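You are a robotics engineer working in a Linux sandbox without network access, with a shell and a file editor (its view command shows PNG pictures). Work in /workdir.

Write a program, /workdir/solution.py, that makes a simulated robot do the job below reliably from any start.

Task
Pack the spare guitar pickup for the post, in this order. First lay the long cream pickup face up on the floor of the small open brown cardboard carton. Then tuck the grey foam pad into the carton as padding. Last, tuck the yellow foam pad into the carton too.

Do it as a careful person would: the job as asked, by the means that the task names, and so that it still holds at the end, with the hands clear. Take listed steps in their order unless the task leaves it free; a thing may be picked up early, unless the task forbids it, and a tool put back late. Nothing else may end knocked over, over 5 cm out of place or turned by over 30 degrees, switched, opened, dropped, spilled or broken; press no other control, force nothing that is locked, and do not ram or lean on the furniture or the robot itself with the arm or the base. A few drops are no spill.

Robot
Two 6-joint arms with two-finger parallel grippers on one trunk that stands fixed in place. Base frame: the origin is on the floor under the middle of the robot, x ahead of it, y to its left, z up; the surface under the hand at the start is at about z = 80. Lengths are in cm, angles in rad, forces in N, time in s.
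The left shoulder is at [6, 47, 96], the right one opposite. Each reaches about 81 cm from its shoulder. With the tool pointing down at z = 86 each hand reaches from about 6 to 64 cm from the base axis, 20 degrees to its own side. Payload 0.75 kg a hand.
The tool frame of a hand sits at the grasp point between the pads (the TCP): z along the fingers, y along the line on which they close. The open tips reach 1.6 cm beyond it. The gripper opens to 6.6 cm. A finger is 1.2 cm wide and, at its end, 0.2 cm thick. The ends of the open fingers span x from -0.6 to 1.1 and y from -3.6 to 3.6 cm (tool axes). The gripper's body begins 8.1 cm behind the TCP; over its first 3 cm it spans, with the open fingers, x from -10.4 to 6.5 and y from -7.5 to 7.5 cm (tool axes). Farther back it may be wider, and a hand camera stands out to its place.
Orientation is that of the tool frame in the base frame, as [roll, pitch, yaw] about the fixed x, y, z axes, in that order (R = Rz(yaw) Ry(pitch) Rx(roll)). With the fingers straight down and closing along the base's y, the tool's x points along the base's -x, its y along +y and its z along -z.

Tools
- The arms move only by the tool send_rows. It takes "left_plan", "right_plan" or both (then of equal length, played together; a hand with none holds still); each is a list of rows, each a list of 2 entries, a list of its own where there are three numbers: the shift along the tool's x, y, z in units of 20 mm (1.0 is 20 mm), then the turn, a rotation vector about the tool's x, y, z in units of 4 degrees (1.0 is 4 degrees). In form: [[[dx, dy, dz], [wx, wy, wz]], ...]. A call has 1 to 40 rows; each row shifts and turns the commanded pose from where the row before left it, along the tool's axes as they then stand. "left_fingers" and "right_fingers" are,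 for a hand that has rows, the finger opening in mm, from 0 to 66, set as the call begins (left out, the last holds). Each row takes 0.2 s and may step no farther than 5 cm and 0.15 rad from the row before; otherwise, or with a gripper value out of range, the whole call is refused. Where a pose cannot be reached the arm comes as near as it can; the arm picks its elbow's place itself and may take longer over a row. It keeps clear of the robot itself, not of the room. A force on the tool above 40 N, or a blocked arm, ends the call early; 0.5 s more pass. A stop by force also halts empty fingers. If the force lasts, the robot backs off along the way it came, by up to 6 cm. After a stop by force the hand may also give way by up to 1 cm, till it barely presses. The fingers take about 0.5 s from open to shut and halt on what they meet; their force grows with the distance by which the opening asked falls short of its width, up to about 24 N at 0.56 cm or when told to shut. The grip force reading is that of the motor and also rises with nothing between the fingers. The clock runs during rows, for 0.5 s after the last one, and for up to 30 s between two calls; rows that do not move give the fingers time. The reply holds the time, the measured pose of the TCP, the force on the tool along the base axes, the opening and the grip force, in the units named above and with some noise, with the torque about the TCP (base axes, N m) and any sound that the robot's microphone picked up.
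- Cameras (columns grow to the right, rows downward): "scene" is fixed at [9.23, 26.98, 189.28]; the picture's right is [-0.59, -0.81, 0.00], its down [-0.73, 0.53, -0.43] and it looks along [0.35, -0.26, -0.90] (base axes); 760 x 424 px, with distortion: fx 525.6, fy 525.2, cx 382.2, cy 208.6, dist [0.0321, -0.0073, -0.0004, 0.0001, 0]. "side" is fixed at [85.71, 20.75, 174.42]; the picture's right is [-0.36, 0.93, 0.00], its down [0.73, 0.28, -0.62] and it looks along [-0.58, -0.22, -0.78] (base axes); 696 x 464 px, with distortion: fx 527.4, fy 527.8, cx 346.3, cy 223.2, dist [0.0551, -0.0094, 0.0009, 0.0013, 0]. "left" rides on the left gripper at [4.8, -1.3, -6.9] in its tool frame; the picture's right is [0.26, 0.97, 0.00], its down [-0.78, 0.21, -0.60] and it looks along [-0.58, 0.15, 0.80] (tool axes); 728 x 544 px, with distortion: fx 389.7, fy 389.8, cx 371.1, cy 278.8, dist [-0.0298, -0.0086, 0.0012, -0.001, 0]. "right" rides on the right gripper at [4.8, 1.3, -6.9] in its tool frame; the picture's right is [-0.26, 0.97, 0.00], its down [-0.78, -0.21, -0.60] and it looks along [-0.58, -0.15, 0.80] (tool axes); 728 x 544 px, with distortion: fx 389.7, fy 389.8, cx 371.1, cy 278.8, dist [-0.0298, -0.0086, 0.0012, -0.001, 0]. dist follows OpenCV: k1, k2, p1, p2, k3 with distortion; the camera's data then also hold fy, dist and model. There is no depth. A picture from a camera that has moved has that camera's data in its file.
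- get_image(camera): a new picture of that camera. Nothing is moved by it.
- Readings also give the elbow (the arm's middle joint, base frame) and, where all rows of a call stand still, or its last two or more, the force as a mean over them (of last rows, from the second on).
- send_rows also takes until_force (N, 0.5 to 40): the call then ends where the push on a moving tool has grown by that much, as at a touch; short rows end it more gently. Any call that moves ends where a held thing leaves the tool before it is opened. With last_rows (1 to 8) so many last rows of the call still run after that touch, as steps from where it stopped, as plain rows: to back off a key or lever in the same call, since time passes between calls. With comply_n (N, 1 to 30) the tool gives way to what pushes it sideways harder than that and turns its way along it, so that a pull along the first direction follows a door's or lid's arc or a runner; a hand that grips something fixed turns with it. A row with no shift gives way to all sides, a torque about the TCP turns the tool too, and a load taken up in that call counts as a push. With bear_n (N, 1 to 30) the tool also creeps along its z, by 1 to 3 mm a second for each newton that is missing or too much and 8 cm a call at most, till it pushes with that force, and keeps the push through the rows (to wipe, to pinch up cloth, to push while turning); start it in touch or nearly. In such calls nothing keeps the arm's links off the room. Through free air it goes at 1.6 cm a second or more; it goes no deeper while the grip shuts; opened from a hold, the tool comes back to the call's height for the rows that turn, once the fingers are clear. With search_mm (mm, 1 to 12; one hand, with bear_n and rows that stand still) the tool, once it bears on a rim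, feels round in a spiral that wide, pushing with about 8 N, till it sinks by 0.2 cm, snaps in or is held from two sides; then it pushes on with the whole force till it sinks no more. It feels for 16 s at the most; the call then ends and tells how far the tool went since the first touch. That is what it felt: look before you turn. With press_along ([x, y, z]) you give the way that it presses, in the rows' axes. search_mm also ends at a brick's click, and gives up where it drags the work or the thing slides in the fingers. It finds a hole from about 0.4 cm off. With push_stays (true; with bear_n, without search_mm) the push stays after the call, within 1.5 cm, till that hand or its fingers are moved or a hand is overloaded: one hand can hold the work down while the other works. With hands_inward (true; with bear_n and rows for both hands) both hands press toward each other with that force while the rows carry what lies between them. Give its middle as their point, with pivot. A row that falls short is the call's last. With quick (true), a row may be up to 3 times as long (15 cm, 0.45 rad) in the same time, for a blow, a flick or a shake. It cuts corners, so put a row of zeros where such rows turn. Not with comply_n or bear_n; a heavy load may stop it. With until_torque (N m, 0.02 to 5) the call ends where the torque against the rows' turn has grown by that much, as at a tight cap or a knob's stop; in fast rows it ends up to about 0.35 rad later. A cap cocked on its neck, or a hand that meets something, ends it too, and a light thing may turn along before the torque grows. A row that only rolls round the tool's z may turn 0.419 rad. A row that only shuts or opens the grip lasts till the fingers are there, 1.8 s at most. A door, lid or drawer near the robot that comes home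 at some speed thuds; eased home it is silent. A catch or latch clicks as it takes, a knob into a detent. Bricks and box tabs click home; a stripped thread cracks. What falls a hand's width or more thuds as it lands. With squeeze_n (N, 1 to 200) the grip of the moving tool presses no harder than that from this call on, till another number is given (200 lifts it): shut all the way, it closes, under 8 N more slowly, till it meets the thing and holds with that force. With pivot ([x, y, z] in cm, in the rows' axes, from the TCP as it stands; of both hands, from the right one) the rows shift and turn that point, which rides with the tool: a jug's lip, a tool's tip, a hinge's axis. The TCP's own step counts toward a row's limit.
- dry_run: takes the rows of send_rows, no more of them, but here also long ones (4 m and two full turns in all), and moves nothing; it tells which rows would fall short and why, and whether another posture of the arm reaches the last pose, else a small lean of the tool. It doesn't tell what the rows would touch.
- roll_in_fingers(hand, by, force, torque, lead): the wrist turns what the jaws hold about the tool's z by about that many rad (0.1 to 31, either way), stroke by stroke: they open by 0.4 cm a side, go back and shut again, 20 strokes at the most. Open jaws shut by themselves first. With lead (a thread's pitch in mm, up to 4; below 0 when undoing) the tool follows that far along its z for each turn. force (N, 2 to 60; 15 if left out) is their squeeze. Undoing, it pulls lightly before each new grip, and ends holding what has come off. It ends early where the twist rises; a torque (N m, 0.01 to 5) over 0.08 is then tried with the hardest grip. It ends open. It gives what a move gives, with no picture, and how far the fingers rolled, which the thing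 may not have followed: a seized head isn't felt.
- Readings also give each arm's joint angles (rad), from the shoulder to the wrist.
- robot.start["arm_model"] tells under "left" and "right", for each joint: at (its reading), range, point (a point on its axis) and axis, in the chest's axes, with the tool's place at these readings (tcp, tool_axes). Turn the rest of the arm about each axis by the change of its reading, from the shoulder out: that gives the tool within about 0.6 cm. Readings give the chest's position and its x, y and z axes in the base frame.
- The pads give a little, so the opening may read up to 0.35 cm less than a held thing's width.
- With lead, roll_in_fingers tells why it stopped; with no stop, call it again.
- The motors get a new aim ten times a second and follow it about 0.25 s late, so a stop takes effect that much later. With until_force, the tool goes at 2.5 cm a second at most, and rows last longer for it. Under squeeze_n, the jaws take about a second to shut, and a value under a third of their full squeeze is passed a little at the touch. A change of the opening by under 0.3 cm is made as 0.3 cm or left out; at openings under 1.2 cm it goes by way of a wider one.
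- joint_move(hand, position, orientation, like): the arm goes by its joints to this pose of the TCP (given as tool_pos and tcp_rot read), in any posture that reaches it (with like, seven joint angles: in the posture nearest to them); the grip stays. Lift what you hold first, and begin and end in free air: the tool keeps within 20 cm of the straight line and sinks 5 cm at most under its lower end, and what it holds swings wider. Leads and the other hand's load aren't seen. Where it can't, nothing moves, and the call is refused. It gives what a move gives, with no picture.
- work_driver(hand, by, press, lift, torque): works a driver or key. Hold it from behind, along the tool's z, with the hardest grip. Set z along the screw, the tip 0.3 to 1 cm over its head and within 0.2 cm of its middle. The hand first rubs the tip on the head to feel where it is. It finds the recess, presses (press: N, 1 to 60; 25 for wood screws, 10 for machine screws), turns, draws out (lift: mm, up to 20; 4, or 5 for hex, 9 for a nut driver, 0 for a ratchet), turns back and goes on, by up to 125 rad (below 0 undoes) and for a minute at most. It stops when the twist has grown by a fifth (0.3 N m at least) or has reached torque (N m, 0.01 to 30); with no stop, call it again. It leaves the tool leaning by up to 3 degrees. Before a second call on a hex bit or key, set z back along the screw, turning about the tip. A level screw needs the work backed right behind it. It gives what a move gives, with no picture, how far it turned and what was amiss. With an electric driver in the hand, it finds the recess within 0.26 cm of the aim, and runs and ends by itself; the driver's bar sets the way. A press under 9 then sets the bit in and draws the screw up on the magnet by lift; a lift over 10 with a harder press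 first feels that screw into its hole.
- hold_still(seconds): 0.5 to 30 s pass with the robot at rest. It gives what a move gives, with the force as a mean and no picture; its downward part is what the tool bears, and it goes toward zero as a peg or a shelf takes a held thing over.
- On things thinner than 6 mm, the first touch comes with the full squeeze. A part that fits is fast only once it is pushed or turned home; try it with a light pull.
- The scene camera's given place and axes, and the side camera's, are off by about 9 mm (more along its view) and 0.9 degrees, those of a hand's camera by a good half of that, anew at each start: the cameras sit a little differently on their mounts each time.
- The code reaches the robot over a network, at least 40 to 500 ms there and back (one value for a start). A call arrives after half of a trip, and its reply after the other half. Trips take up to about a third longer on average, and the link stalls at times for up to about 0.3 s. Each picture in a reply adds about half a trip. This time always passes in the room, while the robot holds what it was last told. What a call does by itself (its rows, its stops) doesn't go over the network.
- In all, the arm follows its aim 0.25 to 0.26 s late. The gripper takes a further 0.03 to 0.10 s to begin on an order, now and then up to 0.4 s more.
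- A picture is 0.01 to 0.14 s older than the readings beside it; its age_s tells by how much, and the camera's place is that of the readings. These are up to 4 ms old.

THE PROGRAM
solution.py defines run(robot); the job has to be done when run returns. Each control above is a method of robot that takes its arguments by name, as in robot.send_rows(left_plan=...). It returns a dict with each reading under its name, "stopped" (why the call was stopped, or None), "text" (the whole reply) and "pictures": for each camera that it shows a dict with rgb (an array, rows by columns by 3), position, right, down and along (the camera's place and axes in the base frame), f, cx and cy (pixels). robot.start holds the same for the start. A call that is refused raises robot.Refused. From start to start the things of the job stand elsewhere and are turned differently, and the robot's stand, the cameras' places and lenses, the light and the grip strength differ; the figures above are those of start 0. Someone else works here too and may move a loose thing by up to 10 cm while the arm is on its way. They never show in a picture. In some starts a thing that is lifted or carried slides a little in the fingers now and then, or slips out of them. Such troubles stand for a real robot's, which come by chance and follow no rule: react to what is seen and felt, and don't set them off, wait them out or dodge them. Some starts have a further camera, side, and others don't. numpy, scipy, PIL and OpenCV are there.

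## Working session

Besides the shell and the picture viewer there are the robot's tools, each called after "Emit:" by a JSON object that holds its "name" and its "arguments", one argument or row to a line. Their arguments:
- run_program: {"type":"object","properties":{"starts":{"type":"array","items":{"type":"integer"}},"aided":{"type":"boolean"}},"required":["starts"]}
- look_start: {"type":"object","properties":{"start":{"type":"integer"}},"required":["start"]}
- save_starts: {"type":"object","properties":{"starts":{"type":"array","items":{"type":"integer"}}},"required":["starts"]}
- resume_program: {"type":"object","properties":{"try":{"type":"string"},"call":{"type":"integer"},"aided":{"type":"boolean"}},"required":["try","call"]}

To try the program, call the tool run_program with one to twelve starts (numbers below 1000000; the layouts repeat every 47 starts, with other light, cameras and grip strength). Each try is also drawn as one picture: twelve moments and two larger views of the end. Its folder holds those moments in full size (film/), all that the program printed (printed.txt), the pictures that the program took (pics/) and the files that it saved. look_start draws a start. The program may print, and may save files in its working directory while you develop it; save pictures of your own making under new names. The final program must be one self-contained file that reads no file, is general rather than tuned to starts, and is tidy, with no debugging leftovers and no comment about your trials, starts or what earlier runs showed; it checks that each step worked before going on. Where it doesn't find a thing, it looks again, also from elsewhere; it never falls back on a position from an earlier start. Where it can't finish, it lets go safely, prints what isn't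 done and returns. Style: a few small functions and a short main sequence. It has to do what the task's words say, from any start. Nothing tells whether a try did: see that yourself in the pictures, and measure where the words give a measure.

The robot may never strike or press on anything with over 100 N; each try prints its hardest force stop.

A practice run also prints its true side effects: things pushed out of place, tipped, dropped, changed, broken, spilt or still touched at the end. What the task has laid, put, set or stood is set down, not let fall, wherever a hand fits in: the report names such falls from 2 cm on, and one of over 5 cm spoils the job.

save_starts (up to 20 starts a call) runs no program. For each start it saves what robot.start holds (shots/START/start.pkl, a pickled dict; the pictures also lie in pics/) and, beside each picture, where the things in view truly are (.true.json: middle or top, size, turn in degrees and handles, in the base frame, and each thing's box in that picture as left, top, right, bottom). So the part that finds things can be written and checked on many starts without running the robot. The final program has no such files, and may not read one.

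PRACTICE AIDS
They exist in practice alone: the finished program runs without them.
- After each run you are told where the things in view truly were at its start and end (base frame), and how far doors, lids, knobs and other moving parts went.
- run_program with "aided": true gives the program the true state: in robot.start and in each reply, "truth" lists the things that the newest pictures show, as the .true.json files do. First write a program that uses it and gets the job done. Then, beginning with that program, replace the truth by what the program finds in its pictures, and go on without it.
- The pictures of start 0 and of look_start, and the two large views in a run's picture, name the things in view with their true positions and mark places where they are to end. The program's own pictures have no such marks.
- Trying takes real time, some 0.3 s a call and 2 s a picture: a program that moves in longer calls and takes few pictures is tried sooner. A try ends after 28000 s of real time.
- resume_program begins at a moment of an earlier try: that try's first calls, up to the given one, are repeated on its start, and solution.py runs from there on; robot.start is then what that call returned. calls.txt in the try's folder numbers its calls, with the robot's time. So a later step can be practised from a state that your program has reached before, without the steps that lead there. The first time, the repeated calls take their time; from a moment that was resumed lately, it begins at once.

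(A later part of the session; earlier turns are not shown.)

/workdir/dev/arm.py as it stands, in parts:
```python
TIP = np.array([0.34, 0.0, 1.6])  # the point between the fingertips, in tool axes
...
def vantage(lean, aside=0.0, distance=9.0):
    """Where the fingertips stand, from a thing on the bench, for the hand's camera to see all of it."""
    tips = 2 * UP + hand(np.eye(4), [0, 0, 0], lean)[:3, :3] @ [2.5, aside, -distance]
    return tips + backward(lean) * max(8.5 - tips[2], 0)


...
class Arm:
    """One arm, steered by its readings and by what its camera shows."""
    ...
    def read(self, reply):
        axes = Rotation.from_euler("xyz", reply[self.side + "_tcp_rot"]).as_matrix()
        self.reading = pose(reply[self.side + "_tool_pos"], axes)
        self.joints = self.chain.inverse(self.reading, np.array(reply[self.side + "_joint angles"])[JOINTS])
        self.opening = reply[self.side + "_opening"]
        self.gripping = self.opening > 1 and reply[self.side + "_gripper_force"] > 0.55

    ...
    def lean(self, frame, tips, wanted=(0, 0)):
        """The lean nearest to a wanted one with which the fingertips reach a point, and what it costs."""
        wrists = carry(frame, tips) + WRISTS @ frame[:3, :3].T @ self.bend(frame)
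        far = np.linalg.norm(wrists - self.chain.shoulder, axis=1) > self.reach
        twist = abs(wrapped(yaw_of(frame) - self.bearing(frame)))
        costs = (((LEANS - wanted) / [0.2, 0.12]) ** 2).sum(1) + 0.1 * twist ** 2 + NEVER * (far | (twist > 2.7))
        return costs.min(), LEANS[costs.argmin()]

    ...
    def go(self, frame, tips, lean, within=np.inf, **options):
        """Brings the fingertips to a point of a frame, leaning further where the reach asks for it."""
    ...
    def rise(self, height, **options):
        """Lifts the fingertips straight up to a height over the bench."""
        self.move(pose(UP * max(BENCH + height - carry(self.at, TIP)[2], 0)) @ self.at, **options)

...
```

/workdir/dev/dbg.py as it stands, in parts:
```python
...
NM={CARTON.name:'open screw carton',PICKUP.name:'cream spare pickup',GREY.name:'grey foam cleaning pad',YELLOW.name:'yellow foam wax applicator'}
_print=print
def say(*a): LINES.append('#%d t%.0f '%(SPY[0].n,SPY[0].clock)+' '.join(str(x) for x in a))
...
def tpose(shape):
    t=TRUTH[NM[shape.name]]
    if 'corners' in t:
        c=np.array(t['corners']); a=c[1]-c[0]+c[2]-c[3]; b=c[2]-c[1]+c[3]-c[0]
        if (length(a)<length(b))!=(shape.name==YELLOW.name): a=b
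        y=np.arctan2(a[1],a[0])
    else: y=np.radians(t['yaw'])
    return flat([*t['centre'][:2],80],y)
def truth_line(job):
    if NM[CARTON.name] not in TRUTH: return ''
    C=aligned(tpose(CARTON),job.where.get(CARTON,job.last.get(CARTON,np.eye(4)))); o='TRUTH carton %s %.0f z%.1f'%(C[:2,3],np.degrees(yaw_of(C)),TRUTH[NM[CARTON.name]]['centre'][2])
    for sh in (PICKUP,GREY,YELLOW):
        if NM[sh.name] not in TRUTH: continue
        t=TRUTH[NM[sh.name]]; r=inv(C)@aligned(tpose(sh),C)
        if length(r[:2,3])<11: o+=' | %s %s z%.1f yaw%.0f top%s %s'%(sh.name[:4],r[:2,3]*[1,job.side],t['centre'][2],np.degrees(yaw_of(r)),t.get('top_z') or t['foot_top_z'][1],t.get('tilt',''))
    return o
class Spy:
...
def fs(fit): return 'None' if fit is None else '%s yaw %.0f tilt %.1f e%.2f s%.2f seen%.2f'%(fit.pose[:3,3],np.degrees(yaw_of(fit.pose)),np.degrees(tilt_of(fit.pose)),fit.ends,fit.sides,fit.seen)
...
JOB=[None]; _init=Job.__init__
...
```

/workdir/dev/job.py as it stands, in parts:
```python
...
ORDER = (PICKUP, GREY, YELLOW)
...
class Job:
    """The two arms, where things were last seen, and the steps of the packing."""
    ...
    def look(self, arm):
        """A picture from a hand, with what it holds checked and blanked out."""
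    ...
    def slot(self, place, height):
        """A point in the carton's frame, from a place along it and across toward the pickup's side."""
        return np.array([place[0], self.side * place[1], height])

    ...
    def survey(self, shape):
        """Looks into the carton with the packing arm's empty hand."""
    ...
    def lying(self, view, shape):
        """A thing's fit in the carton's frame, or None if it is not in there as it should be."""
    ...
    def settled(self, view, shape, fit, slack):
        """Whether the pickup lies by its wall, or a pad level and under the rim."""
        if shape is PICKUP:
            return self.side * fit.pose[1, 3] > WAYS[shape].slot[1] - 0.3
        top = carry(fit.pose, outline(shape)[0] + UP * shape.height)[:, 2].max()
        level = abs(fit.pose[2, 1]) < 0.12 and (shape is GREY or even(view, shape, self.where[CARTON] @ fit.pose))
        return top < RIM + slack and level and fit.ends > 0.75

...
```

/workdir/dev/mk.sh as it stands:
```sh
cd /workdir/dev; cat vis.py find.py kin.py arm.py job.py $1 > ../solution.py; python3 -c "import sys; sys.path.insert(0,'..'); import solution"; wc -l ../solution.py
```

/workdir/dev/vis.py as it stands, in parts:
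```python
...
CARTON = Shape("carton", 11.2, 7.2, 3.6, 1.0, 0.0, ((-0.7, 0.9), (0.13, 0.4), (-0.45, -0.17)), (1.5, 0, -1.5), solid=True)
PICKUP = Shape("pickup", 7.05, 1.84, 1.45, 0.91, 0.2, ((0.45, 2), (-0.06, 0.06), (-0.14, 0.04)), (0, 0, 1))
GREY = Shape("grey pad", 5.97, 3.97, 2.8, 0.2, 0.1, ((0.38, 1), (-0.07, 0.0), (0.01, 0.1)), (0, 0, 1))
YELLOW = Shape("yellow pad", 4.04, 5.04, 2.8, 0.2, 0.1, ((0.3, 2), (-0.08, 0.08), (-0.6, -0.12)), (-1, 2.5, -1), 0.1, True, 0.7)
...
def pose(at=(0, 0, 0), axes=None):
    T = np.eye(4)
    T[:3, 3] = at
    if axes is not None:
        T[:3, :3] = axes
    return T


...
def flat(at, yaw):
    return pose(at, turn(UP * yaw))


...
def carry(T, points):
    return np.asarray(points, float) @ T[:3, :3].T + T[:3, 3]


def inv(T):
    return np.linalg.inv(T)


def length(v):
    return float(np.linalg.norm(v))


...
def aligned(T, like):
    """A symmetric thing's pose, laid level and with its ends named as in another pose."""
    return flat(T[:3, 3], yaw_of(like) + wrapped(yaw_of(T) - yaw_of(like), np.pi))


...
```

View /workdir/runs/028_start38/film/11_196s.png

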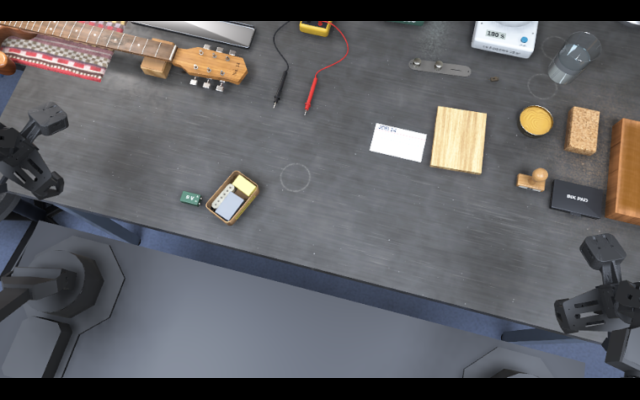

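```bash
cd /workdir/dev; cat res.py | head -40; cat kin.py; python3 t17.py 028_start38 028_start39 021_start6
```

```text
def resumed(robot,run,n,start):
    """Job rebuilt from the log of a run at its last look before call n."""
    S=_pk.load(open(f'/workdir/shots/{start}/start.pkl','rb')); now=dict(robot.start)
    sp=Spy(robot); sp.start={**S,**{k:v for k,v in now.items() if k!='pictures'}}; sp.start['arm_model']=S['arm_model']; sp.n=n
    job=Job(sp); L=[l for l in _pk.load(open(f'/workdir/runs/{run}/log.pkl','rb')) if l['n']<=n][-1]
    arm=[a for a in job.arms if a.side==L['side']][0]; job.packer=arm; job.side=L['jside']
    for a in job.arms: a.parked=a is not arm
    arm.mount=L['mount']; arm.calibrated=arm.levelled=True
    import re
    d=['0 0 0']+[re.search(r'droop \[(.*?)\]',l).group(1) for l in open(f'/workdir/runs/{run}/log.txt') if 'droop' in l and int(l.split()[0][1:])<=n]
    arm.droop=np.radians([float(x) for x in d[-1].split()])
    SH={s.name:s for s in (CARTON,PICKUP,GREY,YELLOW)}
    job.where={SH[k]:T for k,T in L['where'].items()}; job.carton=job.where[CARTON]; job.packed=[PICKUP,GREY]; job.padded=True
    arm.held=L['held'] and SH[L['held']]; arm.in_hand=L['in_hand']
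    M=[m for m in _pk.load(open(f'/workdir/runs/{run}/moves.pkl','rb')) if m[0]==arm.side]
    m=min(M,key=lambda m:length(m[5]-arm.joints)); arm.command=arm.chain.forward(m[4])[0]
    return job,arm
def show(tag,arm):
    arm.look(); t=truth_line(JOB[0]); _print(tag,'tip',(carry(inv(JOB[0].where[CARTON])@arm.at,TIP)*[1,JOB[0].side,1]),'o',arm.opening,t[6:t.index('|')],t[t.index('| yell'):] if '| yell' in t else '')
    return TRUTH[NM[YELLOW.name]]['top_z']


# ---------------------------------------------------------------- arms

DOWN = np.diag([-1.0, 1.0, -1.0])  # the tool's axes with the fingers straight down
JOINTS = [0, 1, 3, 4, 5, 6]  # the six of the seven readings that belong to moving joints


class Chain:
    """Forward and inverse kinematics of one arm."""

    def __init__(self, start, side):
        model = start["arm_model"][side]
        chest = pose(start["chest position"], np.array(start["chest axes"]).T)
        self.at, self.range, points, axes = (np.array(model[k])[JOINTS] for k in ("at", "range", "point", "axis"))
        self.points, self.axes = carry(chest, points), axes @ chest[:3, :3].T
        self.axes /= np.linalg.norm(self.axes, axis=1)[:, None]
        self.tool = chest @ pose(model["tcp"], Rotation.from_matrix(np.array(model["tool_axes"]).T).as_matrix())
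        self.shoulder = self.points[1]

    def forward(self, q):
        T, points, axes = np.eye(4), [], []
        for point, axis, R in zip(self.points, self.axes, turn(self.axes * (q - self.at)[:, None])):
            points.append(carry(T, point))
            axes.append(T[:3, :3] @ axis)
            T = T @ pose(point - R @ point, R)
        T = T @ self.tool
        return T, np.c_[np.cross(axes, T[:3, 3] - points), axes].T

    def inverse(self, goal, q):
        for _ in range(40):
            T, J = self.forward(q)
            miss = np.r_[goal[:3, 3] - T[:3, 3], turn_of(goal[:3, :3] @ T[:3, :3].T)]
            if length(miss * [1, 1, 1, 20, 20, 20]) < 0.002:
                break
            step = np.linalg.solve(J.T @ J + 1e-3 * np.eye(6), J.T @ miss)
            q = q + step / max(1.0, abs(step).max() / 0.3)
        return q
028_start38 #118 est top 6.1 foot 2.2 x3.6 pitch  22 roll  15 e0.82 s0.89[0.43 0.55 0.64]
028_start38 #124 est top 5.0 foot 1.5 x3.4 pitch  11 roll  10 e0.88 s0.80[0.35 0.47 0.78]
028_start38 #130 est top 4.6 foot 1.4 x3.4 pitch  12 roll   1 e0.89 s0.78[0.32 0.42 1.  ]
028_start38 #136 est top 4.7 foot 1.4 x3.4 pitch  12 roll   2 e0.91 s0.74[0.36 0.46 1.  ]
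028_start39 #113 est top 5.2 foot 1.8 x2.8 pitch  19 roll   4 e0.82 s0.72[0.58 0.64 0.98]
028_start39 #119 est top 3.6 foot 0.3 x3.6 pitch  10 roll   5 e1.00 s1.00[1. 1. 1.]
021_start6 #145 est top 5.8 foot 2.2 x2.3 pitch   6 roll -17 e0.80 s0.69[0.68 0.77 0.99]
021_start6 #151 est top 4.0 foot 0.9 x2.6 pitch   2 roll   4 e0.89 s0.80[0.84 0.87 0.91]
021_start6 #157 est top 3.9 foot 0.8 x2.8 pitch   2 roll  -6 e0.92 s0.89[0.76 0.8  1.01]
```

View /tmp/m1.png

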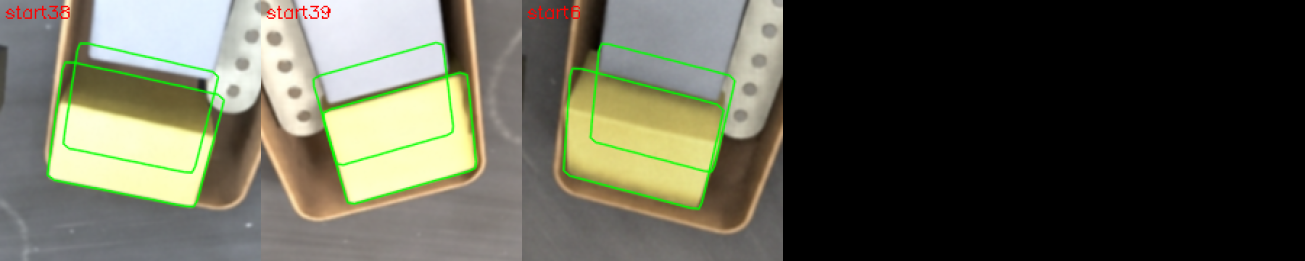

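Emit:
{"name": "save_starts", "arguments": {
  "starts": [38]
}}

```text
shots/38: start.pkl, pics/000_scene.true.json, pics/000_right.true.json, pics/000_left.true.json, pics/000_side.true.json
```

```bash
cd /workdir/dev; cat > x7.py <<'E'

def resumed(robot,start,side):
    S=_pk.load(open(f'/workdir/shots/{start}/start.pkl','rb')); now=dict(robot.start)
    sp=Spy(robot); sp.start={**S,**{k:v for k,v in now.items() if k!='pictures'}}; sp.start['arm_model']=S['arm_model']
    job=Job(sp); arm=job.packer=job.arms[side=='right']
    for a in job.arms: a.parked=a is not arm; a.mount=Arm(type('R',(),{'start':S})(),a.side).mount
    arm.look()
    C=tpose(CARTON); P=carry(inv(C),TRUTH[NM[GREY.name]]['centre'])
    if P[0]>0: C=C@flat([0,0,0],np.pi)
    job.where[CARTON]=C; job.side=1 if carry(inv(C),TRUTH[NM[PICKUP.name]]['centre'])[1]>0 else -1
    job.handled=set(ORDER); job.packed=set(ORDER)
    return job,arm
def ytruth(job):
    C=aligned(tpose(CARTON),job.where[CARTON]); t=TRUTH[NM[YELLOW.name]]
    return 'Y c %s top %s corners %s'%(carry(inv(C),t['centre'])*[1,job.side,1],t['top_z'],(carry(inv(C),[[*c[:2],80] for c in t['corners']])[:,:2]*[1,job.side]).round(1).tolist())
E
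cat > x8.py <<'E'
def run(robot):
    job,arm=resumed(robot,38,'left')
    _print(TRUTH[NM[YELLOW.name]]); _print(ytruth(job),truth_line(job))
    v=job.survey(YELLOW); f=job.lying(v,YELLOW); _print(fs(f), f and job.settled(v,YELLOW,f,1.2))
    fr=job.where[CARTON]@pose([3,0,0])
    for yaw in (1.4,-1.4):
        F=fr@flat([0,0,0],yaw)
        try: arm.go(F,vantage((0.3,0),0,7),(0.3,0)); arm.look()
        except Trouble as t: _print(t)
    open('log.txt','w').write('\n'.join(LINES))
E
sh mk.sh "dbg.py x7.py x8.py"
```

```text
1168 ../solution.py
```

Emit:
{"name": "resume_program", "arguments": {
  "try": "028_start38",
  "call": 136,
  "aided": true
}}

```text
start 38: the program ran to its end; ended at 205 s after 7 calls; force stops 0; side effects: none; picture: runs/030_start38/film.png
truly, at the start (base frame, cm): cream spare pickup middle [34.5, 0.4, 80.7], turned -85.0 degrees; screw box top [33.5, 20.4, 80.4], turned -23.0 degrees; grey foam cleaning pad middle [39.5, 40.0, 81.4]; open screw carton middle [33.5, 20.4, 81.8], turned -23.0 degrees; yellow foam wax applicator middle [46.2, 8.9, 81.4]; rubber stamp middle [55.0, -46.0, 83.9], turned -90.0 degrees; ink pad lid middle [53.5, -56.5, 81.4], turned to -0.0 degrees (shut 0.0, open 115.0); black ink pad middle [53.7, -56.5, 80.6], turned -90.0 degrees; nine volt battery middle [31.5, 29.9, 80.8], turned -90.0 degrees; maple finish sample middle [62.0, -28.0, 80.6], turned -86.0 degrees; mahogany offcut middle [63.0, -69.0, 82.2], turned -90.0 degrees; open wax tin middle [71.0, -45.0, 81.0], turned -105.0 degrees; sanding block middle [71.0, -56.0, 81.5], turned 0.0 degrees; first tuning peg middle [59.8, 38.5, 83.3], turned to 0.0 degrees (shut 0.0, open 360.0); second tuning peg middle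 [59.8, 35.1, 83.3], turned to 0.0 degrees (shut 0.0, open 360.0); first string post middle [62.9, 38.5, 85.7], turned to 0.0 degrees (shut 0.0, open 360.0)
truly, at the end (base frame, cm): cream spare pickup middle [33.7, 22.8, 81.1], turned -23.0 degrees; screw box top [33.8, 20.3, 80.4], turned -22.0 degrees; grey foam cleaning pad middle [31.5, 20.2, 81.8]; open screw carton middle [33.8, 20.3, 81.8], turned -22.0 degrees; yellow foam wax applicator middle [37.0, 18.1, 82.5]; nine volt battery middle [31.5, 29.9, 80.8], turned -90.0 degrees; third tuning peg middle [59.8, 31.7, 83.3], turned to 0.0 degrees (shut 0.0, open 360.0); second tuning peg middle [59.8, 35.1, 83.3], turned to 0.0 degrees (shut 0.0, open 360.0); first tuning peg middle [59.8, 38.5, 83.3], turned to 0.0 degrees (shut 0.0, open 360.0); black test probe middle [64.5, 18.0, 80.6], turned -90.0 degrees; red test probe middle [64.5, 10.0, 80.6], turned -90.0 degrees; sixth tuning peg middle [70.2, 31.7, 83.3], turned to -0.0 degrees (shut 0.0, open 360.0); fifth tuning peg middle [70.2, 35.1, 83.3], turned to -0.0 degrees (shut 0.0, open 360.0); ink pad lid middle [53.5, -56.5, 81.4], turned to -0.0 degrees (shut 0.0, open 115.0); rubber stamp middle [55.0, -46.0, 83.9], turned -90.0 degrees; black ink pad middle [53.7, -56.5, 80.6], turned -90.0 degrees
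truly, parts that move: ink pad lid turns from 0 (shut) to 115 (open) degrees: -0 at the start, -0 to -0 on the way, -0 at the end; first tuning peg turns from 0 (shut) to 360 (open) degrees: 0 at the start, 0 to 0 on the way, 0 at the end; second tuning peg turns from 0 (shut) to 360 (open) degrees: 0 at the start, 0 to 0 on the way, 0 at the end; first string post turns from 0 (shut) to 360 (open) degrees: 0 at the start, 0 to 0 on the way, 0 at the end; third tuning peg turns from 0 (shut) to 360 (open) degrees: 0 at the start, 0 to 0 on the way, 0 at the end; second string post turns from 0 (shut) to 360 (open) degrees: 0 at the start, 0 to 0 on the way, 0 at the end; third string post turns from 0 (shut) to 360 (open) degrees: 0 at the start, 0 to 0 on the way, 0 at the end; sixth string post turns from 0 (shut) to 360 (open) degrees: -0 at the start, -0 to -0 on the way, -0 at the end
{'name': 'yellow foam wax applicator', 'centre': [37.0, 18.1, 82.5], 'corners': [[39.1, 19.7, 81.2], [36.7, 20.8, 83.7], [34.9, 16.5, 83.7], [37.3, 15.5, 81.2]], 'top_z': 84.5}
Y c [ 3.79 -0.84  2.5 ] top 84.5 corners [[5.1, 1.4], [2.5, 1.5], [2.4, -3.1], [5.0, -3.1]] TRUTH carton [33.8 20.3] -22 z81.8 | pick [-1.03  2.28] z81.1 yaw-1 top81.9 0 | grey [-2.1  -0.95] z81.8 yaw3 top83.2  | yell [ 3.79 -0.84] z82.5 yaw-2 top84.5 
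[ 2.68 -0.69  1.78] yaw 3 tilt 17.0 e1.00 s1.00 seen0.88 False
```

```bash
cd /workdir/dev; cat > x8.py <<'E'
def ys(job):
    C=aligned(tpose(CARTON),job.where[CARTON]); t=TRUTH[NM[YELLOW.name]]; c=carry(inv(C),t['corners'])*[1,job.side,1]
    n=np.cross(c[2]-c[0],c[3]-c[1]); n=n/length(n)*np.sign(n[2])
    return 'Y %s top %s n %s G %s C %s'%(carry(inv(C),t['centre'])*[1,job.side,1],t['top_z'],np.degrees(np.arcsin(n[:2])).round(),carry(inv(C),TRUTH[NM[GREY.name]]['centre']),C[:2,3])
def path(job,arm,pts,opening=2.4):
    fr=job.where[CARTON]; lean=arm.lean(fr,[3,0,6.5])[1]
    for k,(u,v,h) in enumerate(pts):
        arm.go(fr,job.slot((u,v),h),lean,opening=opening,touching=h<4.4)
        if h<4.4: arm.look(); _print('  ',(u,v,h),carry(inv(fr)@arm.at,TIP)*[1,job.side,1],ys(job))
    arm.rise(7); arm.look(); _print('=>',ys(job))
def run(robot):
    job,arm=resumed(robot,38,'left')
    _print(ys(job)); v=job.survey(YELLOW); job.survey(YELLOW)
    for _ in range(2):
        path(job,arm,[(4.4,-.7,6.5),(4.4,-.7,4.8),(4.3,-.7,3.3),(2.4,-.7,2.6),(2.2,-.7,1.5)]); job.survey(YELLOW)
    open('log.txt','w').write('\n'.join(LINES))
E
sh mk.sh "dbg.py x7.py x8.py"
```

```text
1174 ../solution.py
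```

Emit:
{"name": "resume_program", "arguments": {
  "try": "028_start38",
  "call": 136,
  "aided": true
}}

```text
start 38: the program ran to its end; ended at 222 s after 29 calls; force stops 0; side effects: none; picture: runs/031_start38/film.png
truly, at the start (base frame, cm): cream spare pickup middle [34.5, 0.4, 80.7], turned -85.0 degrees; screw box top [33.5, 20.4, 80.4], turned -23.0 degrees; grey foam cleaning pad middle [39.5, 40.0, 81.4]; open screw carton middle [33.5, 20.4, 81.8], turned -23.0 degrees; yellow foam wax applicator middle [46.2, 8.9, 81.4]; rubber stamp middle [55.0, -46.0, 83.9], turned -90.0 degrees; ink pad lid middle [53.5, -56.5, 81.4], turned to -0.0 degrees (shut 0.0, open 115.0); black ink pad middle [53.7, -56.5, 80.6], turned -90.0 degrees; nine volt battery middle [31.5, 29.9, 80.8], turned -90.0 degrees; maple finish sample middle [62.0, -28.0, 80.6], turned -86.0 degrees; mahogany offcut middle [63.0, -69.0, 82.2], turned -90.0 degrees; open wax tin middle [71.0, -45.0, 81.0], turned -105.0 degrees; sanding block middle [71.0, -56.0, 81.5], turned 0.0 degrees; first tuning peg middle [59.8, 38.5, 83.3], turned to 0.0 degrees (shut 0.0, open 360.0); second tuning peg middle [59.8, 35.1, 83.3], turned to 0.0 degrees (shut 0.0, open 360.0); first string post middle [62.9, 38.5, 85.7], turned to 0.0 degrees (shut 0.0, open 360.0)
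truly, at the end (base frame, cm): cream spare pickup middle [32.8, 23.3, 81.1], turned -23.0 degrees; screw box top [32.9, 20.7, 80.4], turned -23.0 degrees; grey foam cleaning pad middle [30.6, 21.0, 81.8]; open screw carton middle [32.9, 20.7, 81.8], turned -23.0 degrees; yellow foam wax applicator middle [35.1, 19.0, 82.6]; nine volt battery middle [31.5, 29.9, 80.8], turned -90.0 degrees; third tuning peg middle [59.8, 31.7, 83.3], turned to 0.0 degrees (shut 0.0, open 360.0); second tuning peg middle [59.8, 35.1, 83.3], turned to 0.0 degrees (shut 0.0, open 360.0); first tuning peg middle [59.8, 38.5, 83.3], turned to 0.0 degrees (shut 0.0, open 360.0); black test probe middle [64.5, 18.0, 80.6], turned -90.0 degrees; ink pad lid middle [53.5, -56.5, 81.4], turned to -0.0 degrees (shut 0.0, open 115.0); rubber stamp middle [55.0, -46.0, 83.9], turned -90.0 degrees; red test probe middle [64.5, 10.0, 80.6], turned -90.0 degrees; black ink pad middle [53.7, -56.5, 80.6], turned -90.0 degrees; sixth string post middle [67.1, 31.7, 85.7], turned to -0.0 degrees (shut 0.0, open 360.0); sixth tuning peg middle [70.2, 31.7, 83.3], turned to -0.0 degrees (shut 0.0, open 360.0)
truly, parts that move: ink pad lid turns from 0 (shut) to 115 (open) degrees: -0 at the start, -0 to -0 on the way, -0 at the end; first tuning peg turns from 0 (shut) to 360 (open) degrees: 0 at the start, 0 to 0 on the way, 0 at the end; second tuning peg turns from 0 (shut) to 360 (open) degrees: 0 at the start, 0 to 0 on the way, 0 at the end; first string post turns from 0 (shut) to 360 (open) degrees: 0 at the start, 0 to 0 on the way, 0 at the end; third tuning peg turns from 0 (shut) to 360 (open) degrees: 0 at the start, 0 to 0 on the way, 0 at the end; sixth string post turns from 0 (shut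) to 360 (open) degrees: -0 at the start, -0 to -0 on the way, -0 at the end; sixth tuning peg turns from 0 (shut) to 360 (open) degrees: -0 at the start, -0 to -0 on the way, -0 at the end; fifth tuning peg turns from 0 (shut) to 360 (open) degrees: -0 at the start, -0 to -0 on the way, -0 at the end
Y [ 3.79 -0.84  2.5 ] top 84.5 n [44. -1.] G [-2.1  -0.95  1.8 ] C [33.8 20.3]
   (4.3, -0.7, 3.3) [ 4.4  -0.61  3.55] Y [ 3.92 -0.9   2.1 ] top 84.0 n [39.  1.] G [-2.1  -0.95  1.8 ] C [33.8 20.3]
   (2.4, -0.7, 2.6) [ 2.58 -0.57  2.89] Y [ 3.17 -0.83  1.8 ] top 83.7 n [21.  1.] G [-2.08 -0.99  1.8 ] C [33.8 20.3]
   (2.2, -0.7, 1.5) [ 2.35 -0.68  2.  ] Y [ 3.08 -0.86  1.5 ] top 83.0 n [9. 1.] G [-2.03 -0.86  1.8 ] C [33.8 20.2]
=> Y [ 3.04 -0.77  2.6 ] top 84.7 n [26. -0.] G [-2.12 -0.9   1.8 ] C [33.8 20.2]
   (4.3, -0.7, 3.3) [ 4.35 -0.69  3.43] Y [ 3.04 -0.77  2.2 ] top 84.3 n [24.  0.] G [-2.12 -0.9   1.8 ] C [33.8 20.2]
   (2.4, -0.7, 2.6) [ 2.66 -0.56  3.02] Y [ 2.32 -0.86  2.  ] top 83.9 n [14. -2.] G [-2.42 -0.7   1.8 ] C [33.5 20.4]
   (2.2, -0.7, 1.5) [ 2.6  -0.67  2.16] Y [ 2.23 -0.9   1.7 ] top 83.2 n [16. -3.] G [-2.51 -0.74  1.7 ] C [33.5 20.4]
=> Y [ 2.69 -0.71  2.6 ] top 84.8 n [24. -7.] G [-2.23 -0.62  1.8 ] C [32.9 20.7]
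```

Emit:
{"name": "resume_program", "arguments": {
  "try": "028_start38",
  "call": 112,
  "aided": true
}}

```text
start 38: the program ran to its end; ended at 183 s after 31 calls; force stops 0; side effects: none; picture: runs/032_start38/film.png
truly, at the start (base frame, cm): cream spare pickup middle [34.5, 0.4, 80.7], turned -85.0 degrees; screw box top [33.5, 20.4, 80.4], turned -23.0 degrees; grey foam cleaning pad middle [39.5, 40.0, 81.4]; open screw carton middle [33.5, 20.4, 81.8], turned -23.0 degrees; yellow foam wax applicator middle [46.2, 8.9, 81.4]; rubber stamp middle [55.0, -46.0, 83.9], turned -90.0 degrees; ink pad lid middle [53.5, -56.5, 81.4], turned to -0.0 degrees (shut 0.0, open 115.0); black ink pad middle [53.7, -56.5, 80.6], turned -90.0 degrees; nine volt battery middle [31.5, 29.9, 80.8], turned -90.0 degrees; maple finish sample middle [62.0, -28.0, 80.6], turned -86.0 degrees; mahogany offcut middle [63.0, -69.0, 82.2], turned -90.0 degrees; open wax tin middle [71.0, -45.0, 81.0], turned -105.0 degrees; sanding block middle [71.0, -56.0, 81.5], turned 0.0 degrees; first tuning peg middle [59.8, 38.5, 83.3], turned to 0.0 degrees (shut 0.0, open 360.0); second tuning peg middle [59.8, 35.1, 83.3], turned to 0.0 degrees (shut 0.0, open 360.0); first string post middle [62.9, 38.5, 85.7], turned to 0.0 degrees (shut 0.0, open 360.0)
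truly, at the end (base frame, cm): cream spare pickup middle [31.2, 23.2, 81.1], turned -30.0 degrees; screw box top [31.1, 20.7, 80.4], turned -29.0 degrees; grey foam cleaning pad middle [29.0, 21.1, 81.8]; open screw carton middle [31.1, 20.7, 81.8], turned -29.0 degrees; yellow foam wax applicator middle [33.7, 18.4, 82.6]; nine volt battery middle [31.5, 29.9, 80.8], turned -90.0 degrees; third tuning peg middle [59.8, 31.7, 83.3], turned to 0.0 degrees (shut 0.0, open 360.0); second tuning peg middle [59.8, 35.1, 83.3], turned to 0.0 degrees (shut 0.0, open 360.0); ink pad lid middle [53.5, -56.5, 81.4], turned to -0.0 degrees (shut 0.0, open 115.0); rubber stamp middle [55.0, -46.0, 83.9], turned -90.0 degrees; first tuning peg middle [59.8, 38.5, 83.3], turned to 0.0 degrees (shut 0.0, open 360.0); black ink pad middle [53.7, -56.5, 80.6], turned -90.0 degrees; black test probe middle [64.5, 18.0, 80.6], turned -90.0 degrees; first string post middle [62.9, 38.5, 85.7], turned to 0.0 degrees (shut 0.0, open 360.0); red test probe middle [64.5, 10.0, 80.6], turned -90.0 degrees; sixth tuning peg middle [70.2, 31.7, 83.3], turned to -0.0 degrees (shut 0.0, open 360.0)
truly, parts that move: ink pad lid turns from 0 (shut) to 115 (open) degrees: -0 at the start, -0 to -0 on the way, -0 at the end; first tuning peg turns from 0 (shut) to 360 (open) degrees: 0 at the start, 0 to 0 on the way, 0 at the end; second tuning peg turns from 0 (shut) to 360 (open) degrees: 0 at the start, 0 to 0 on the way, 0 at the end; first string post turns from 0 (shut) to 360 (open) degrees: 0 at the start, 0 to 0 on the way, 0 at the end; third tuning peg turns from 0 (shut) to 360 (open) degrees: 0 at the start, 0 to 0 on the way, 0 at the end; second string post turns from 0 (shut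) to 360 (open) degrees: 0 at the start, 0 to 0 on the way, 0 at the end; third string post turns from 0 (shut) to 360 (open) degrees: 0 at the start, 0 to 0 on the way, 0 at the end; sixth string post turns from 0 (shut) to 360 (open) degrees: -0 at the start, -0 to -0 on the way, -0 at the end
Y [ 3.48 -0.36  3.  ] top 85.6 n [  2. -14.] G [-2.26 -0.83  1.8 ] C [33.1 20.3]
   (4.3, -0.7, 3.3) [ 4.43 -0.65  3.5 ] Y [ 3.48 -0.36  2.2 ] top 84.4 n [  8. -19.] G [-2.3  -0.74  1.8 ] C [33.1 20.3]
   (2.4, -0.7, 2.6) [ 3.01 -0.64  3.34] Y [ 3.31 -0.17  2.2 ] top 84.2 n [  4. -24.] G [-2.15 -0.6   1.8 ] C [32.2 20.5]
   (2.2, -0.7, 1.5) [ 3.05 -0.65  3.1 ] Y [ 3.35 -0.26  2.1 ] top 84.0 n [  8. -22.] G [-2.11 -0.69  1.8 ] C [32.2 20.5]
=> Y [ 3.45 -0.6   2.7 ] top 85.0 n [  6. -22.] G [-2.05 -0.6   1.8 ] C [31.9 20.6]
   (4.3, -0.7, 3.3) [ 4.38 -0.59  3.5 ] Y [ 3.58 -0.64  2.2 ] top 84.3 n [-39.  -4.] G [-2.05 -0.6   1.8 ] C [31.9 20.6]
   (2.4, -0.7, 2.6) [ 2.76 -0.45  3.08] Y [ 3.06 -0.36  2.1 ] top 84.1 n [31. -8.] G [-2.17 -0.63  1.8 ] C [31.3 20.7]
   (2.2, -0.7, 1.5) [ 2.83 -0.5   2.88] Y [ 3.2 -0.4  2.1] top 84.1 n [29. -8.] G [-2.03 -0.67  1.8 ] C [31.2 20.7]
=> Y [ 3.39 -0.75  2.6 ] top 84.7 n [-41.   4.] G [-2.03 -0.67  1.8 ] C [31.1 20.7]
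```

```bash
cd /workdir/dev; python3 - <<'E'
s=open('x8.py').read()
s=s[:s.index('def path')]+'''def path(job,arm,pts):
    fr=job.where[CARTON]; lean=arm.lean(fr,[3,0,6.5])[1]
    for k,(u,v,h,o) in enumerate(pts):
        arm.go(fr,job.slot((u,v),h),lean,opening=o,touching=h<4.4)
        if h<4.4: arm.look(); _print('  ',(u,v,h,o),carry(inv(fr)@arm.at,TIP)*[1,job.side,1],arm.opening,ys(job))
    arm.rise(7); arm.look(); _print('=>',ys(job))
def run(robot):
    job,arm=resumed(robot,38,'left')
    _print(ys(job)); v=job.survey(YELLOW); job.survey(YELLOW)
    for _ in range(2):
        path(job,arm,[(2.9,.5,6.5,3.6),(2.9,.5,4.8,3.6),(2.9,.5,2.1,3.6),(2.9,-.4,2.1,2.0),(2.9,-.4,1.4,2.0),(2.9,0,1.6,3.0)]); job.survey(YELLOW)
    open('log.txt','w').write('\\n'.join(LINES))
'''
open('x8.py','w').write(s)
E
sh mk.sh "dbg.py x7.py x8.py"
```

```text
1174 ../solution.py
```

Emit:
{"name": "resume_program", "arguments": {
  "try": "028_start38",
  "call": 112,
  "aided": true
}}

```text
start 38: the program ran to its end; ended at 186 s after 35 calls; force stops 0; side effects: none; picture: runs/033_start38/film.png
truly, at the start (base frame, cm): cream spare pickup middle [34.5, 0.4, 80.7], turned -85.0 degrees; screw box top [33.5, 20.4, 80.4], turned -23.0 degrees; grey foam cleaning pad middle [39.5, 40.0, 81.4]; open screw carton middle [33.5, 20.4, 81.8], turned -23.0 degrees; yellow foam wax applicator middle [46.2, 8.9, 81.4]; rubber stamp middle [55.0, -46.0, 83.9], turned -90.0 degrees; ink pad lid middle [53.5, -56.5, 81.4], turned to -0.0 degrees (shut 0.0, open 115.0); black ink pad middle [53.7, -56.5, 80.6], turned -90.0 degrees; nine volt battery middle [31.5, 29.9, 80.8], turned -90.0 degrees; maple finish sample middle [62.0, -28.0, 80.6], turned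 -86.0 degrees; mahogany offcut middle [63.0, -69.0, 82.2], turned -90.0 degrees; open wax tin middle [71.0, -45.0, 81.0], turned -105.0 degrees; sanding block middle [71.0, -56.0, 81.5], turned 0.0 degrees; first tuning peg middle [59.8, 38.5, 83.3], turned to 0.0 degrees (shut 0.0, open 360.0); second tuning peg middle [59.8, 35.1, 83.3], turned to 0.0 degrees (shut 0.0, open 360.0); first string post middle [62.9, 38.5, 85.7], turned to 0.0 degrees (shut 0.0, open 360.0)
truly, at the end (base frame, cm): cream spare pickup middle [33.7, 21.8, 81.1], turned -25.0 degrees; screw box top [33.8, 19.3, 80.4], turned -25.0 degrees; grey foam cleaning pad middle [31.7, 19.4, 81.8]; open screw carton middle [33.8, 19.3, 81.8], turned -25.0 degrees; yellow foam wax applicator middle [36.8, 17.1, 82.6]; nine volt battery middle [31.5, 29.9, 80.8], turned -90.0 degrees; third tuning peg middle [59.8, 31.7, 83.3], turned to 0.0 degrees (shut 0.0, open 360.0); second tuning peg middle [59.8, 35.1, 83.3], turned to 0.0 degrees (shut 0.0, open 360.0); first tuning peg middle [59.8, 38.5, 83.3], turned to 0.0 degrees (shut 0.0, open 360.0); black test probe middle [64.5, 18.0, 80.6], turned -90.0 degrees; ink pad lid middle [53.5, -56.5, 81.4], turned to -0.0 degrees (shut 0.0, open 115.0); rubber stamp middle [55.0, -46.0, 83.9], turned -90.0 degrees; black ink pad middle [53.7, -56.5, 80.6], turned -90.0 degrees; red test probe middle [64.5, 10.0, 80.6], turned -90.0 degrees; first string post middle [62.9, 38.5, 85.7], turned to 0.0 degrees (shut 0.0, open 360.0); sixth tuning peg middle [70.2, 31.7, 83.3], turned to -0.0 degrees (shut 0.0, open 360.0)
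truly, parts that move: ink pad lid turns from 0 (shut) to 115 (open) degrees: -0 at the start, -0 to -0 on the way, -0 at the end; first tuning peg turns from 0 (shut) to 360 (open) degrees: 0 at the start, 0 to 0 on the way, 0 at the end; second tuning peg turns from 0 (shut) to 360 (open) degrees: 0 at the start, 0 to 0 on the way, 0 at the end; first string post turns from 0 (shut) to 360 (open) degrees: 0 at the start, 0 to 0 on the way, 0 at the end; third tuning peg turns from 0 (shut) to 360 (open) degrees: 0 at the start, 0 to 0 on the way, 0 at the end; sixth string post turns from 0 (shut) to 360 (open) degrees: -0 at the start, -0 to -0 on the way, -0 at the end; sixth tuning peg turns from 0 (shut) to 360 (open) degrees: -0 at the start, -0 to -0 on the way, -0 at the end; fourth string post turns from 0 (shut) to 360 (open) degrees: -0 at the start, -0 to -0 on the way, -0 at the end
Y [ 3.48 -0.36  3.  ] top 85.6 n [  2. -14.] G [-2.26 -0.83  1.8 ] C [33.1 20.3]
   (2.9, 0.5, 2.1, 3.6) [2.99 0.72 2.43] 3.56 Y [ 3.57 -0.32  2.1 ] top 84.7 n [ -3. -12.] G [-2.26 -0.83  1.8 ] C [33.1 20.3]
   (2.9, -0.4, 2.1, 2.0) [ 3.   -0.11  2.11] 1.98 Y [ 3.56 -0.54  2.  ] top 84.6 n [ 8. -1.] G [-1.85 -0.75  1.8 ] C [33.4 20. ]
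   (2.9, -0.4, 1.4, 2.0) [ 3.19 -0.16  2.01] 1.94 Y [ 3.61 -0.64  2.  ] top 84.5 n [23. 14.] G [-1.67 -0.67  1.8 ] C [33.5 19.9]
   (2.9, 0, 1.6, 3.0) [3.27 0.23 1.94] 2.9 Y [ 3.62 -0.19  1.9 ] top 84.5 n [27. 11.] G [-1.67 -0.67  1.9 ] C [33.5 19.7]
=> Y [ 3.44 -0.27  3.  ] top 85.7 n [  1. -13.] G [-2.12 -0.66  1.8 ] C [33.5 19.8]
   (2.9, 0.5, 2.1, 3.6) [2.98 0.58 2.54] 3.53 Y [ 3.48 -0.36  2.  ] top 84.4 n [ -3. -16.] G [-2.12 -0.66  1.8 ] C [33.5 19.8]
   (2.9, -0.4, 2.1, 2.0) [ 3.13 -0.21  2.27] 2.02 Y [ 3.61 -0.64  1.9 ] top 84.2 n [18. -0.] G [-1.55 -0.94  1.8 ] C [33.7 19.5]
   (2.9, -0.4, 1.4, 2.0) [ 3.29 -0.32  2.1 ] 1.96 Y [ 3.61 -0.64  1.8 ] top 84.1 n [19. -2.] G [-1.5  -0.81  1.8 ] C [33.8 19.4]
   (2.9, 0, 1.6, 3.0) [3.34 0.1  2.12] 2.93 Y [ 3.66 -0.28  1.8 ] top 84.2 n [27.  8.] G [-1.45 -0.68  1.8 ] C [33.8 19.3]
=> Y [ 3.65 -0.73  2.6 ] top 84.7 n [ -3. -26.] G [-1.95 -0.8   1.8 ] C [33.8 19.3]
```

```bash
cd /workdir/dev; cat > x9.py <<'E'

def ys(job):
    C=aligned(tpose(CARTON),job.where[CARTON]); t=TRUTH[NM[YELLOW.name]]; c=carry(inv(C),t['corners'])*[1,job.side,1]
    n=np.cross(c[2]-c[0],c[3]-c[1]); n=n/length(n)*np.sign(n[2]); e=sorted([length(c[1]-c[0]),length(c[2]-c[1])])
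    return 'Y %s top %.1f n %s %.1fx%.1f G%s'%(carry(inv(C),t['centre'])*[1,job.side,1],t['top_z']-80,np.degrees(np.arcsin(n[:2])).round(),*e,carry(inv(C),TRUTH[NM[GREY.name]]['centre'])[:1])
WATCH=[False]
_go=Arm.go
def _g(self,frame,tips,lean,*a,**k):
    _go(self,frame,tips,lean,*a,**k)
    if WATCH[0]:
        job=JOB[0]; self.look(); C=aligned(tpose(CARTON),job.where[CARTON])
        say('STEP',carry(inv(job.where[CARTON])@self.at,TIP)*[1,job.side,1],'lean',np.round(lean,2),'o',self.opening,ys(job))
Arm.go=_g
_pi=Job.put_in
def _p(self,shape,pitch):
    WATCH[0]=shape is YELLOW
    try: _pi(self,shape,pitch)
    finally: WATCH[0]=False
Job.put_in=_p
_ly=Job.lying
def _y(self,view,shape):
    f=_ly(self,view,shape)
    if shape is YELLOW: say('STEP look',ys(self),'|',fs(f),f and self.settled(view,shape,f,.3))
    return f
Job.lying=_y
E
sh mk.sh "dbg.py x9.py"
```

```text
1168 ../solution.py
```

Emit:
{"name": "run_program", "arguments": {
  "starts": [38,39],
  "aided": true
}}

```text
start 38: the program ran to its end; ended at 157 s after 134 calls; force stops 0; side effects: none; picture: runs/034_start38/film.png
truly, at the start (base frame, cm): cream spare pickup middle [34.5, 0.4, 80.7], turned -85.0 degrees; screw box top [33.5, 20.4, 80.4], turned -23.0 degrees; grey foam cleaning pad middle [39.5, 40.0, 81.4]; open screw carton middle [33.5, 20.4, 81.8], turned -23.0 degrees; yellow foam wax applicator middle [46.2, 8.9, 81.4]; rubber stamp middle [55.0, -46.0, 83.9], turned -90.0 degrees; ink pad lid middle [53.5, -56.5, 81.4], turned to -0.0 degrees (shut 0.0, open 115.0); black ink pad middle [53.7, -56.5, 80.6], turned -90.0 degrees; nine volt battery middle [31.5, 29.9, 80.8], turned -90.0 degrees; maple finish sample middle [62.0, -28.0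, 80.6], turned -86.0 degrees; mahogany offcut middle [63.0, -69.0, 82.2], turned -90.0 degrees; open wax tin middle [71.0, -45.0, 81.0], turned -105.0 degrees; sanding block middle [71.0, -56.0, 81.5], turned 0.0 degrees; first tuning peg middle [59.8, 38.5, 83.3], turned to 0.0 degrees (shut 0.0, open 360.0); second tuning peg middle [59.8, 35.1, 83.3], turned to 0.0 degrees (shut 0.0, open 360.0); first string post middle [62.9, 38.5, 85.7], turned to 0.0 degrees (shut 0.0, open 360.0)
truly, at the end (base frame, cm): cream spare pickup middle [33.0, 22.4, 81.1], turned -25.0 degrees; screw box top [33.0, 19.8, 80.4], turned -25.0 degrees; grey foam cleaning pad middle [30.5, 19.6, 81.8]; open screw carton middle [33.0, 19.8, 81.8], turned -25.0 degrees; yellow foam wax applicator middle [35.3, 17.8, 81.8]; nine volt battery middle [31.5, 29.9, 80.8], turned -90.0 degrees; ink pad lid middle [53.5, -56.5, 81.4], turned to -0.0 degrees (shut 0.0, open 115.0); rubber stamp middle [55.0, -46.0, 83.9], turned -90.0 degrees; black ink pad middle [53.7, -56.5, 80.6], turned -90.0 degrees; first tuning peg middle [59.8, 38.5, 83.3], turned to 0.0 degrees (shut 0.0, open 360.0); second tuning peg middle [59.8, 35.1, 83.3], turned to 0.0 degrees (shut 0.0, open 360.0); first string post middle [62.9, 38.5, 85.7], turned to 0.0 degrees (shut 0.0, open 360.0); third tuning peg middle [59.8, 31.7, 83.3], turned to 0.0 degrees (shut 0.0, open 360.0)
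truly, parts that move: ink pad lid turns from 0 (shut) to 115 (open) degrees: -0 at the start, -0 to -0 on the way, -0 at the end; first tuning peg turns from 0 (shut) to 360 (open) degrees: 0 at the start, 0 to 0 on the way, 0 at the end; second tuning peg turns from 0 (shut) to 360 (open) degrees: 0 at the start, 0 to 0 on the way, 0 at the end; first string post turns from 0 (shut) to 360 (open) degrees: 0 at the start, 0 to 0 on the way, 0 at the end; third tuning peg turns from 0 (shut) to 360 (open) degrees: 0 at the start, 0 to 0 on the way, 0 at the end; second string post turns from 0 (shut) to 360 (open) degrees: 0 at the start, 0 to 0 on the way, 0 at the end; third string post turns from 0 (shut) to 360 (open) degrees: 0 at the start, 0 to 0 on the way, 0 at the end; fourth string post turns from 0 (shut) to 360 (open) degrees: -0 at the start, -0 to -0 on the way, -0 at the end
end t157 left TRUTH carton [33.  19.8] -25 z81.8 | pick [-1.1   2.36] z81.1 yaw0 top81.9 0 | grey [-2.18 -1.24] z81.8 yaw1 top83.2  | yell [ 2.93 -0.84] z81.8 yaw1 top83.2

start 39: the program ran to its end; ended at 235 s after 169 calls; force stops 0; side effects: none; picture: runs/034_start39/film.png
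truly, at the start (base frame, cm): cream spare pickup middle [31.5, -17.1, 80.7], turned -123.0 degrees; screw box top [48.0, -6.4, 80.4], turned -148.0 degrees; grey foam cleaning pad middle [45.1, 18.0, 81.4]; open screw carton middle [48.0, -6.4, 81.8], turned -148.0 degrees; yellow foam wax applicator middle [44.6, -19.4, 81.4]; nine volt battery middle [36.5, 0.2, 80.8], turned -90.0 degrees; third tuning peg middle [64.8, 26.7, 83.3], turned to 0.0 degrees (shut 0.0, open 360.0); third string post middle [67.9, 26.7, 85.7], turned to 0.0 degrees (shut 0.0, open 360.0); second tuning peg middle [64.8, 30.1, 83.3], turned to 0.0 degrees (shut 0.0, open 360.0); red test probe middle [69.5, 5.0, 80.6], turned -90.0 degrees; black test probe middle [69.5, 13.0, 80.6], turned -90.0 degrees; second string post middle [67.9, 30.1, 85.7], turned to 0.0 degrees (shut 0.0, open 360.0); first tuning peg middle [64.8, 33.5, 83.3], turned to 0.0 degrees (shut 0.0, open 360.0); white index card middle [63.0, -19.0, 80.0], turned -90.0 degrees; first string post middle [67.9, 33.5, 85.7], turned to 0.0 degrees (shut 0.0, open 360.0); sixth string post middle [72.1, 26.7, 85.7], turned to -0.0 degrees (shut 0.0, open 360.0)
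truly, at the end (base frame, cm): cream spare pickup middle [48.3, -8.6, 81.1], turned -147.0 degrees; screw box top [47.9, -6.2, 80.4], turned -147.0 degrees; grey foam cleaning pad middle [45.6, -6.7, 81.8]; open screw carton middle [47.9, -6.2, 81.8], turned -147.0 degrees; yellow foam wax applicator middle [50.1, -3.8, 82.0]; rubber stamp middle [60.0, -51.0, 83.9], turned -90.0 degrees; ink pad lid middle [58.5, -61.5, 81.4], turned to -0.0 degrees (shut 0.0, open 115.0); black ink pad middle [58.7, -61.5, 80.6], turned -90.0 degrees
truly, parts that move: third tuning peg turns from 0 (shut) to 360 (open) degrees: 0 at the start, 0 to 0 on the way, 0 at the end; third string post turns from 0 (shut) to 360 (open) degrees: 0 at the start, 0 to 0 on the way, 0 at the end; second tuning peg turns from 0 (shut) to 360 (open) degrees: 0 at the start, 0 to 0 on the way, 0 at the end; second string post turns from 0 (shut) to 360 (open) degrees: 0 at the start, 0 to 0 on the way, 0 at the end; first tuning peg turns from 0 (shut) to 360 (open) degrees: 0 at the start, 0 to 0 on the way, 0 at the end; first string post turns from 0 (shut) to 360 (open) degrees: 0 at the start, 0 to 0 on the way, 0 at the end; sixth string post turns from 0 (shut) to 360 (open) degrees: -0 at the start, -0 to -0 on the way, -0 at the end; ink pad lid turns from 0 (shut) to 115 (open) degrees: -0 at the start, -0 to -0 on the way, -0 at the end
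#20 Trying again: the right arm stopped: stopped in row 6 (right hand): the held thing left the tool; the commanded pose is now the measured one
#34 Trying again: the right arm stopped: stopped in row 6 (right hand): the held thing left the tool; the commanded pose is now the measured one
end t235 right TRUTH carton [47.9 -6.2] 33 z81.8 | pick [-0.97  2.23] z81.1 yaw0 top81.9 0 | grey [-2.2  -0.83] z81.8 yaw1 top83.2  | yell [ 3.15 -0.81] z82.0 yaw-1 top83.7
```

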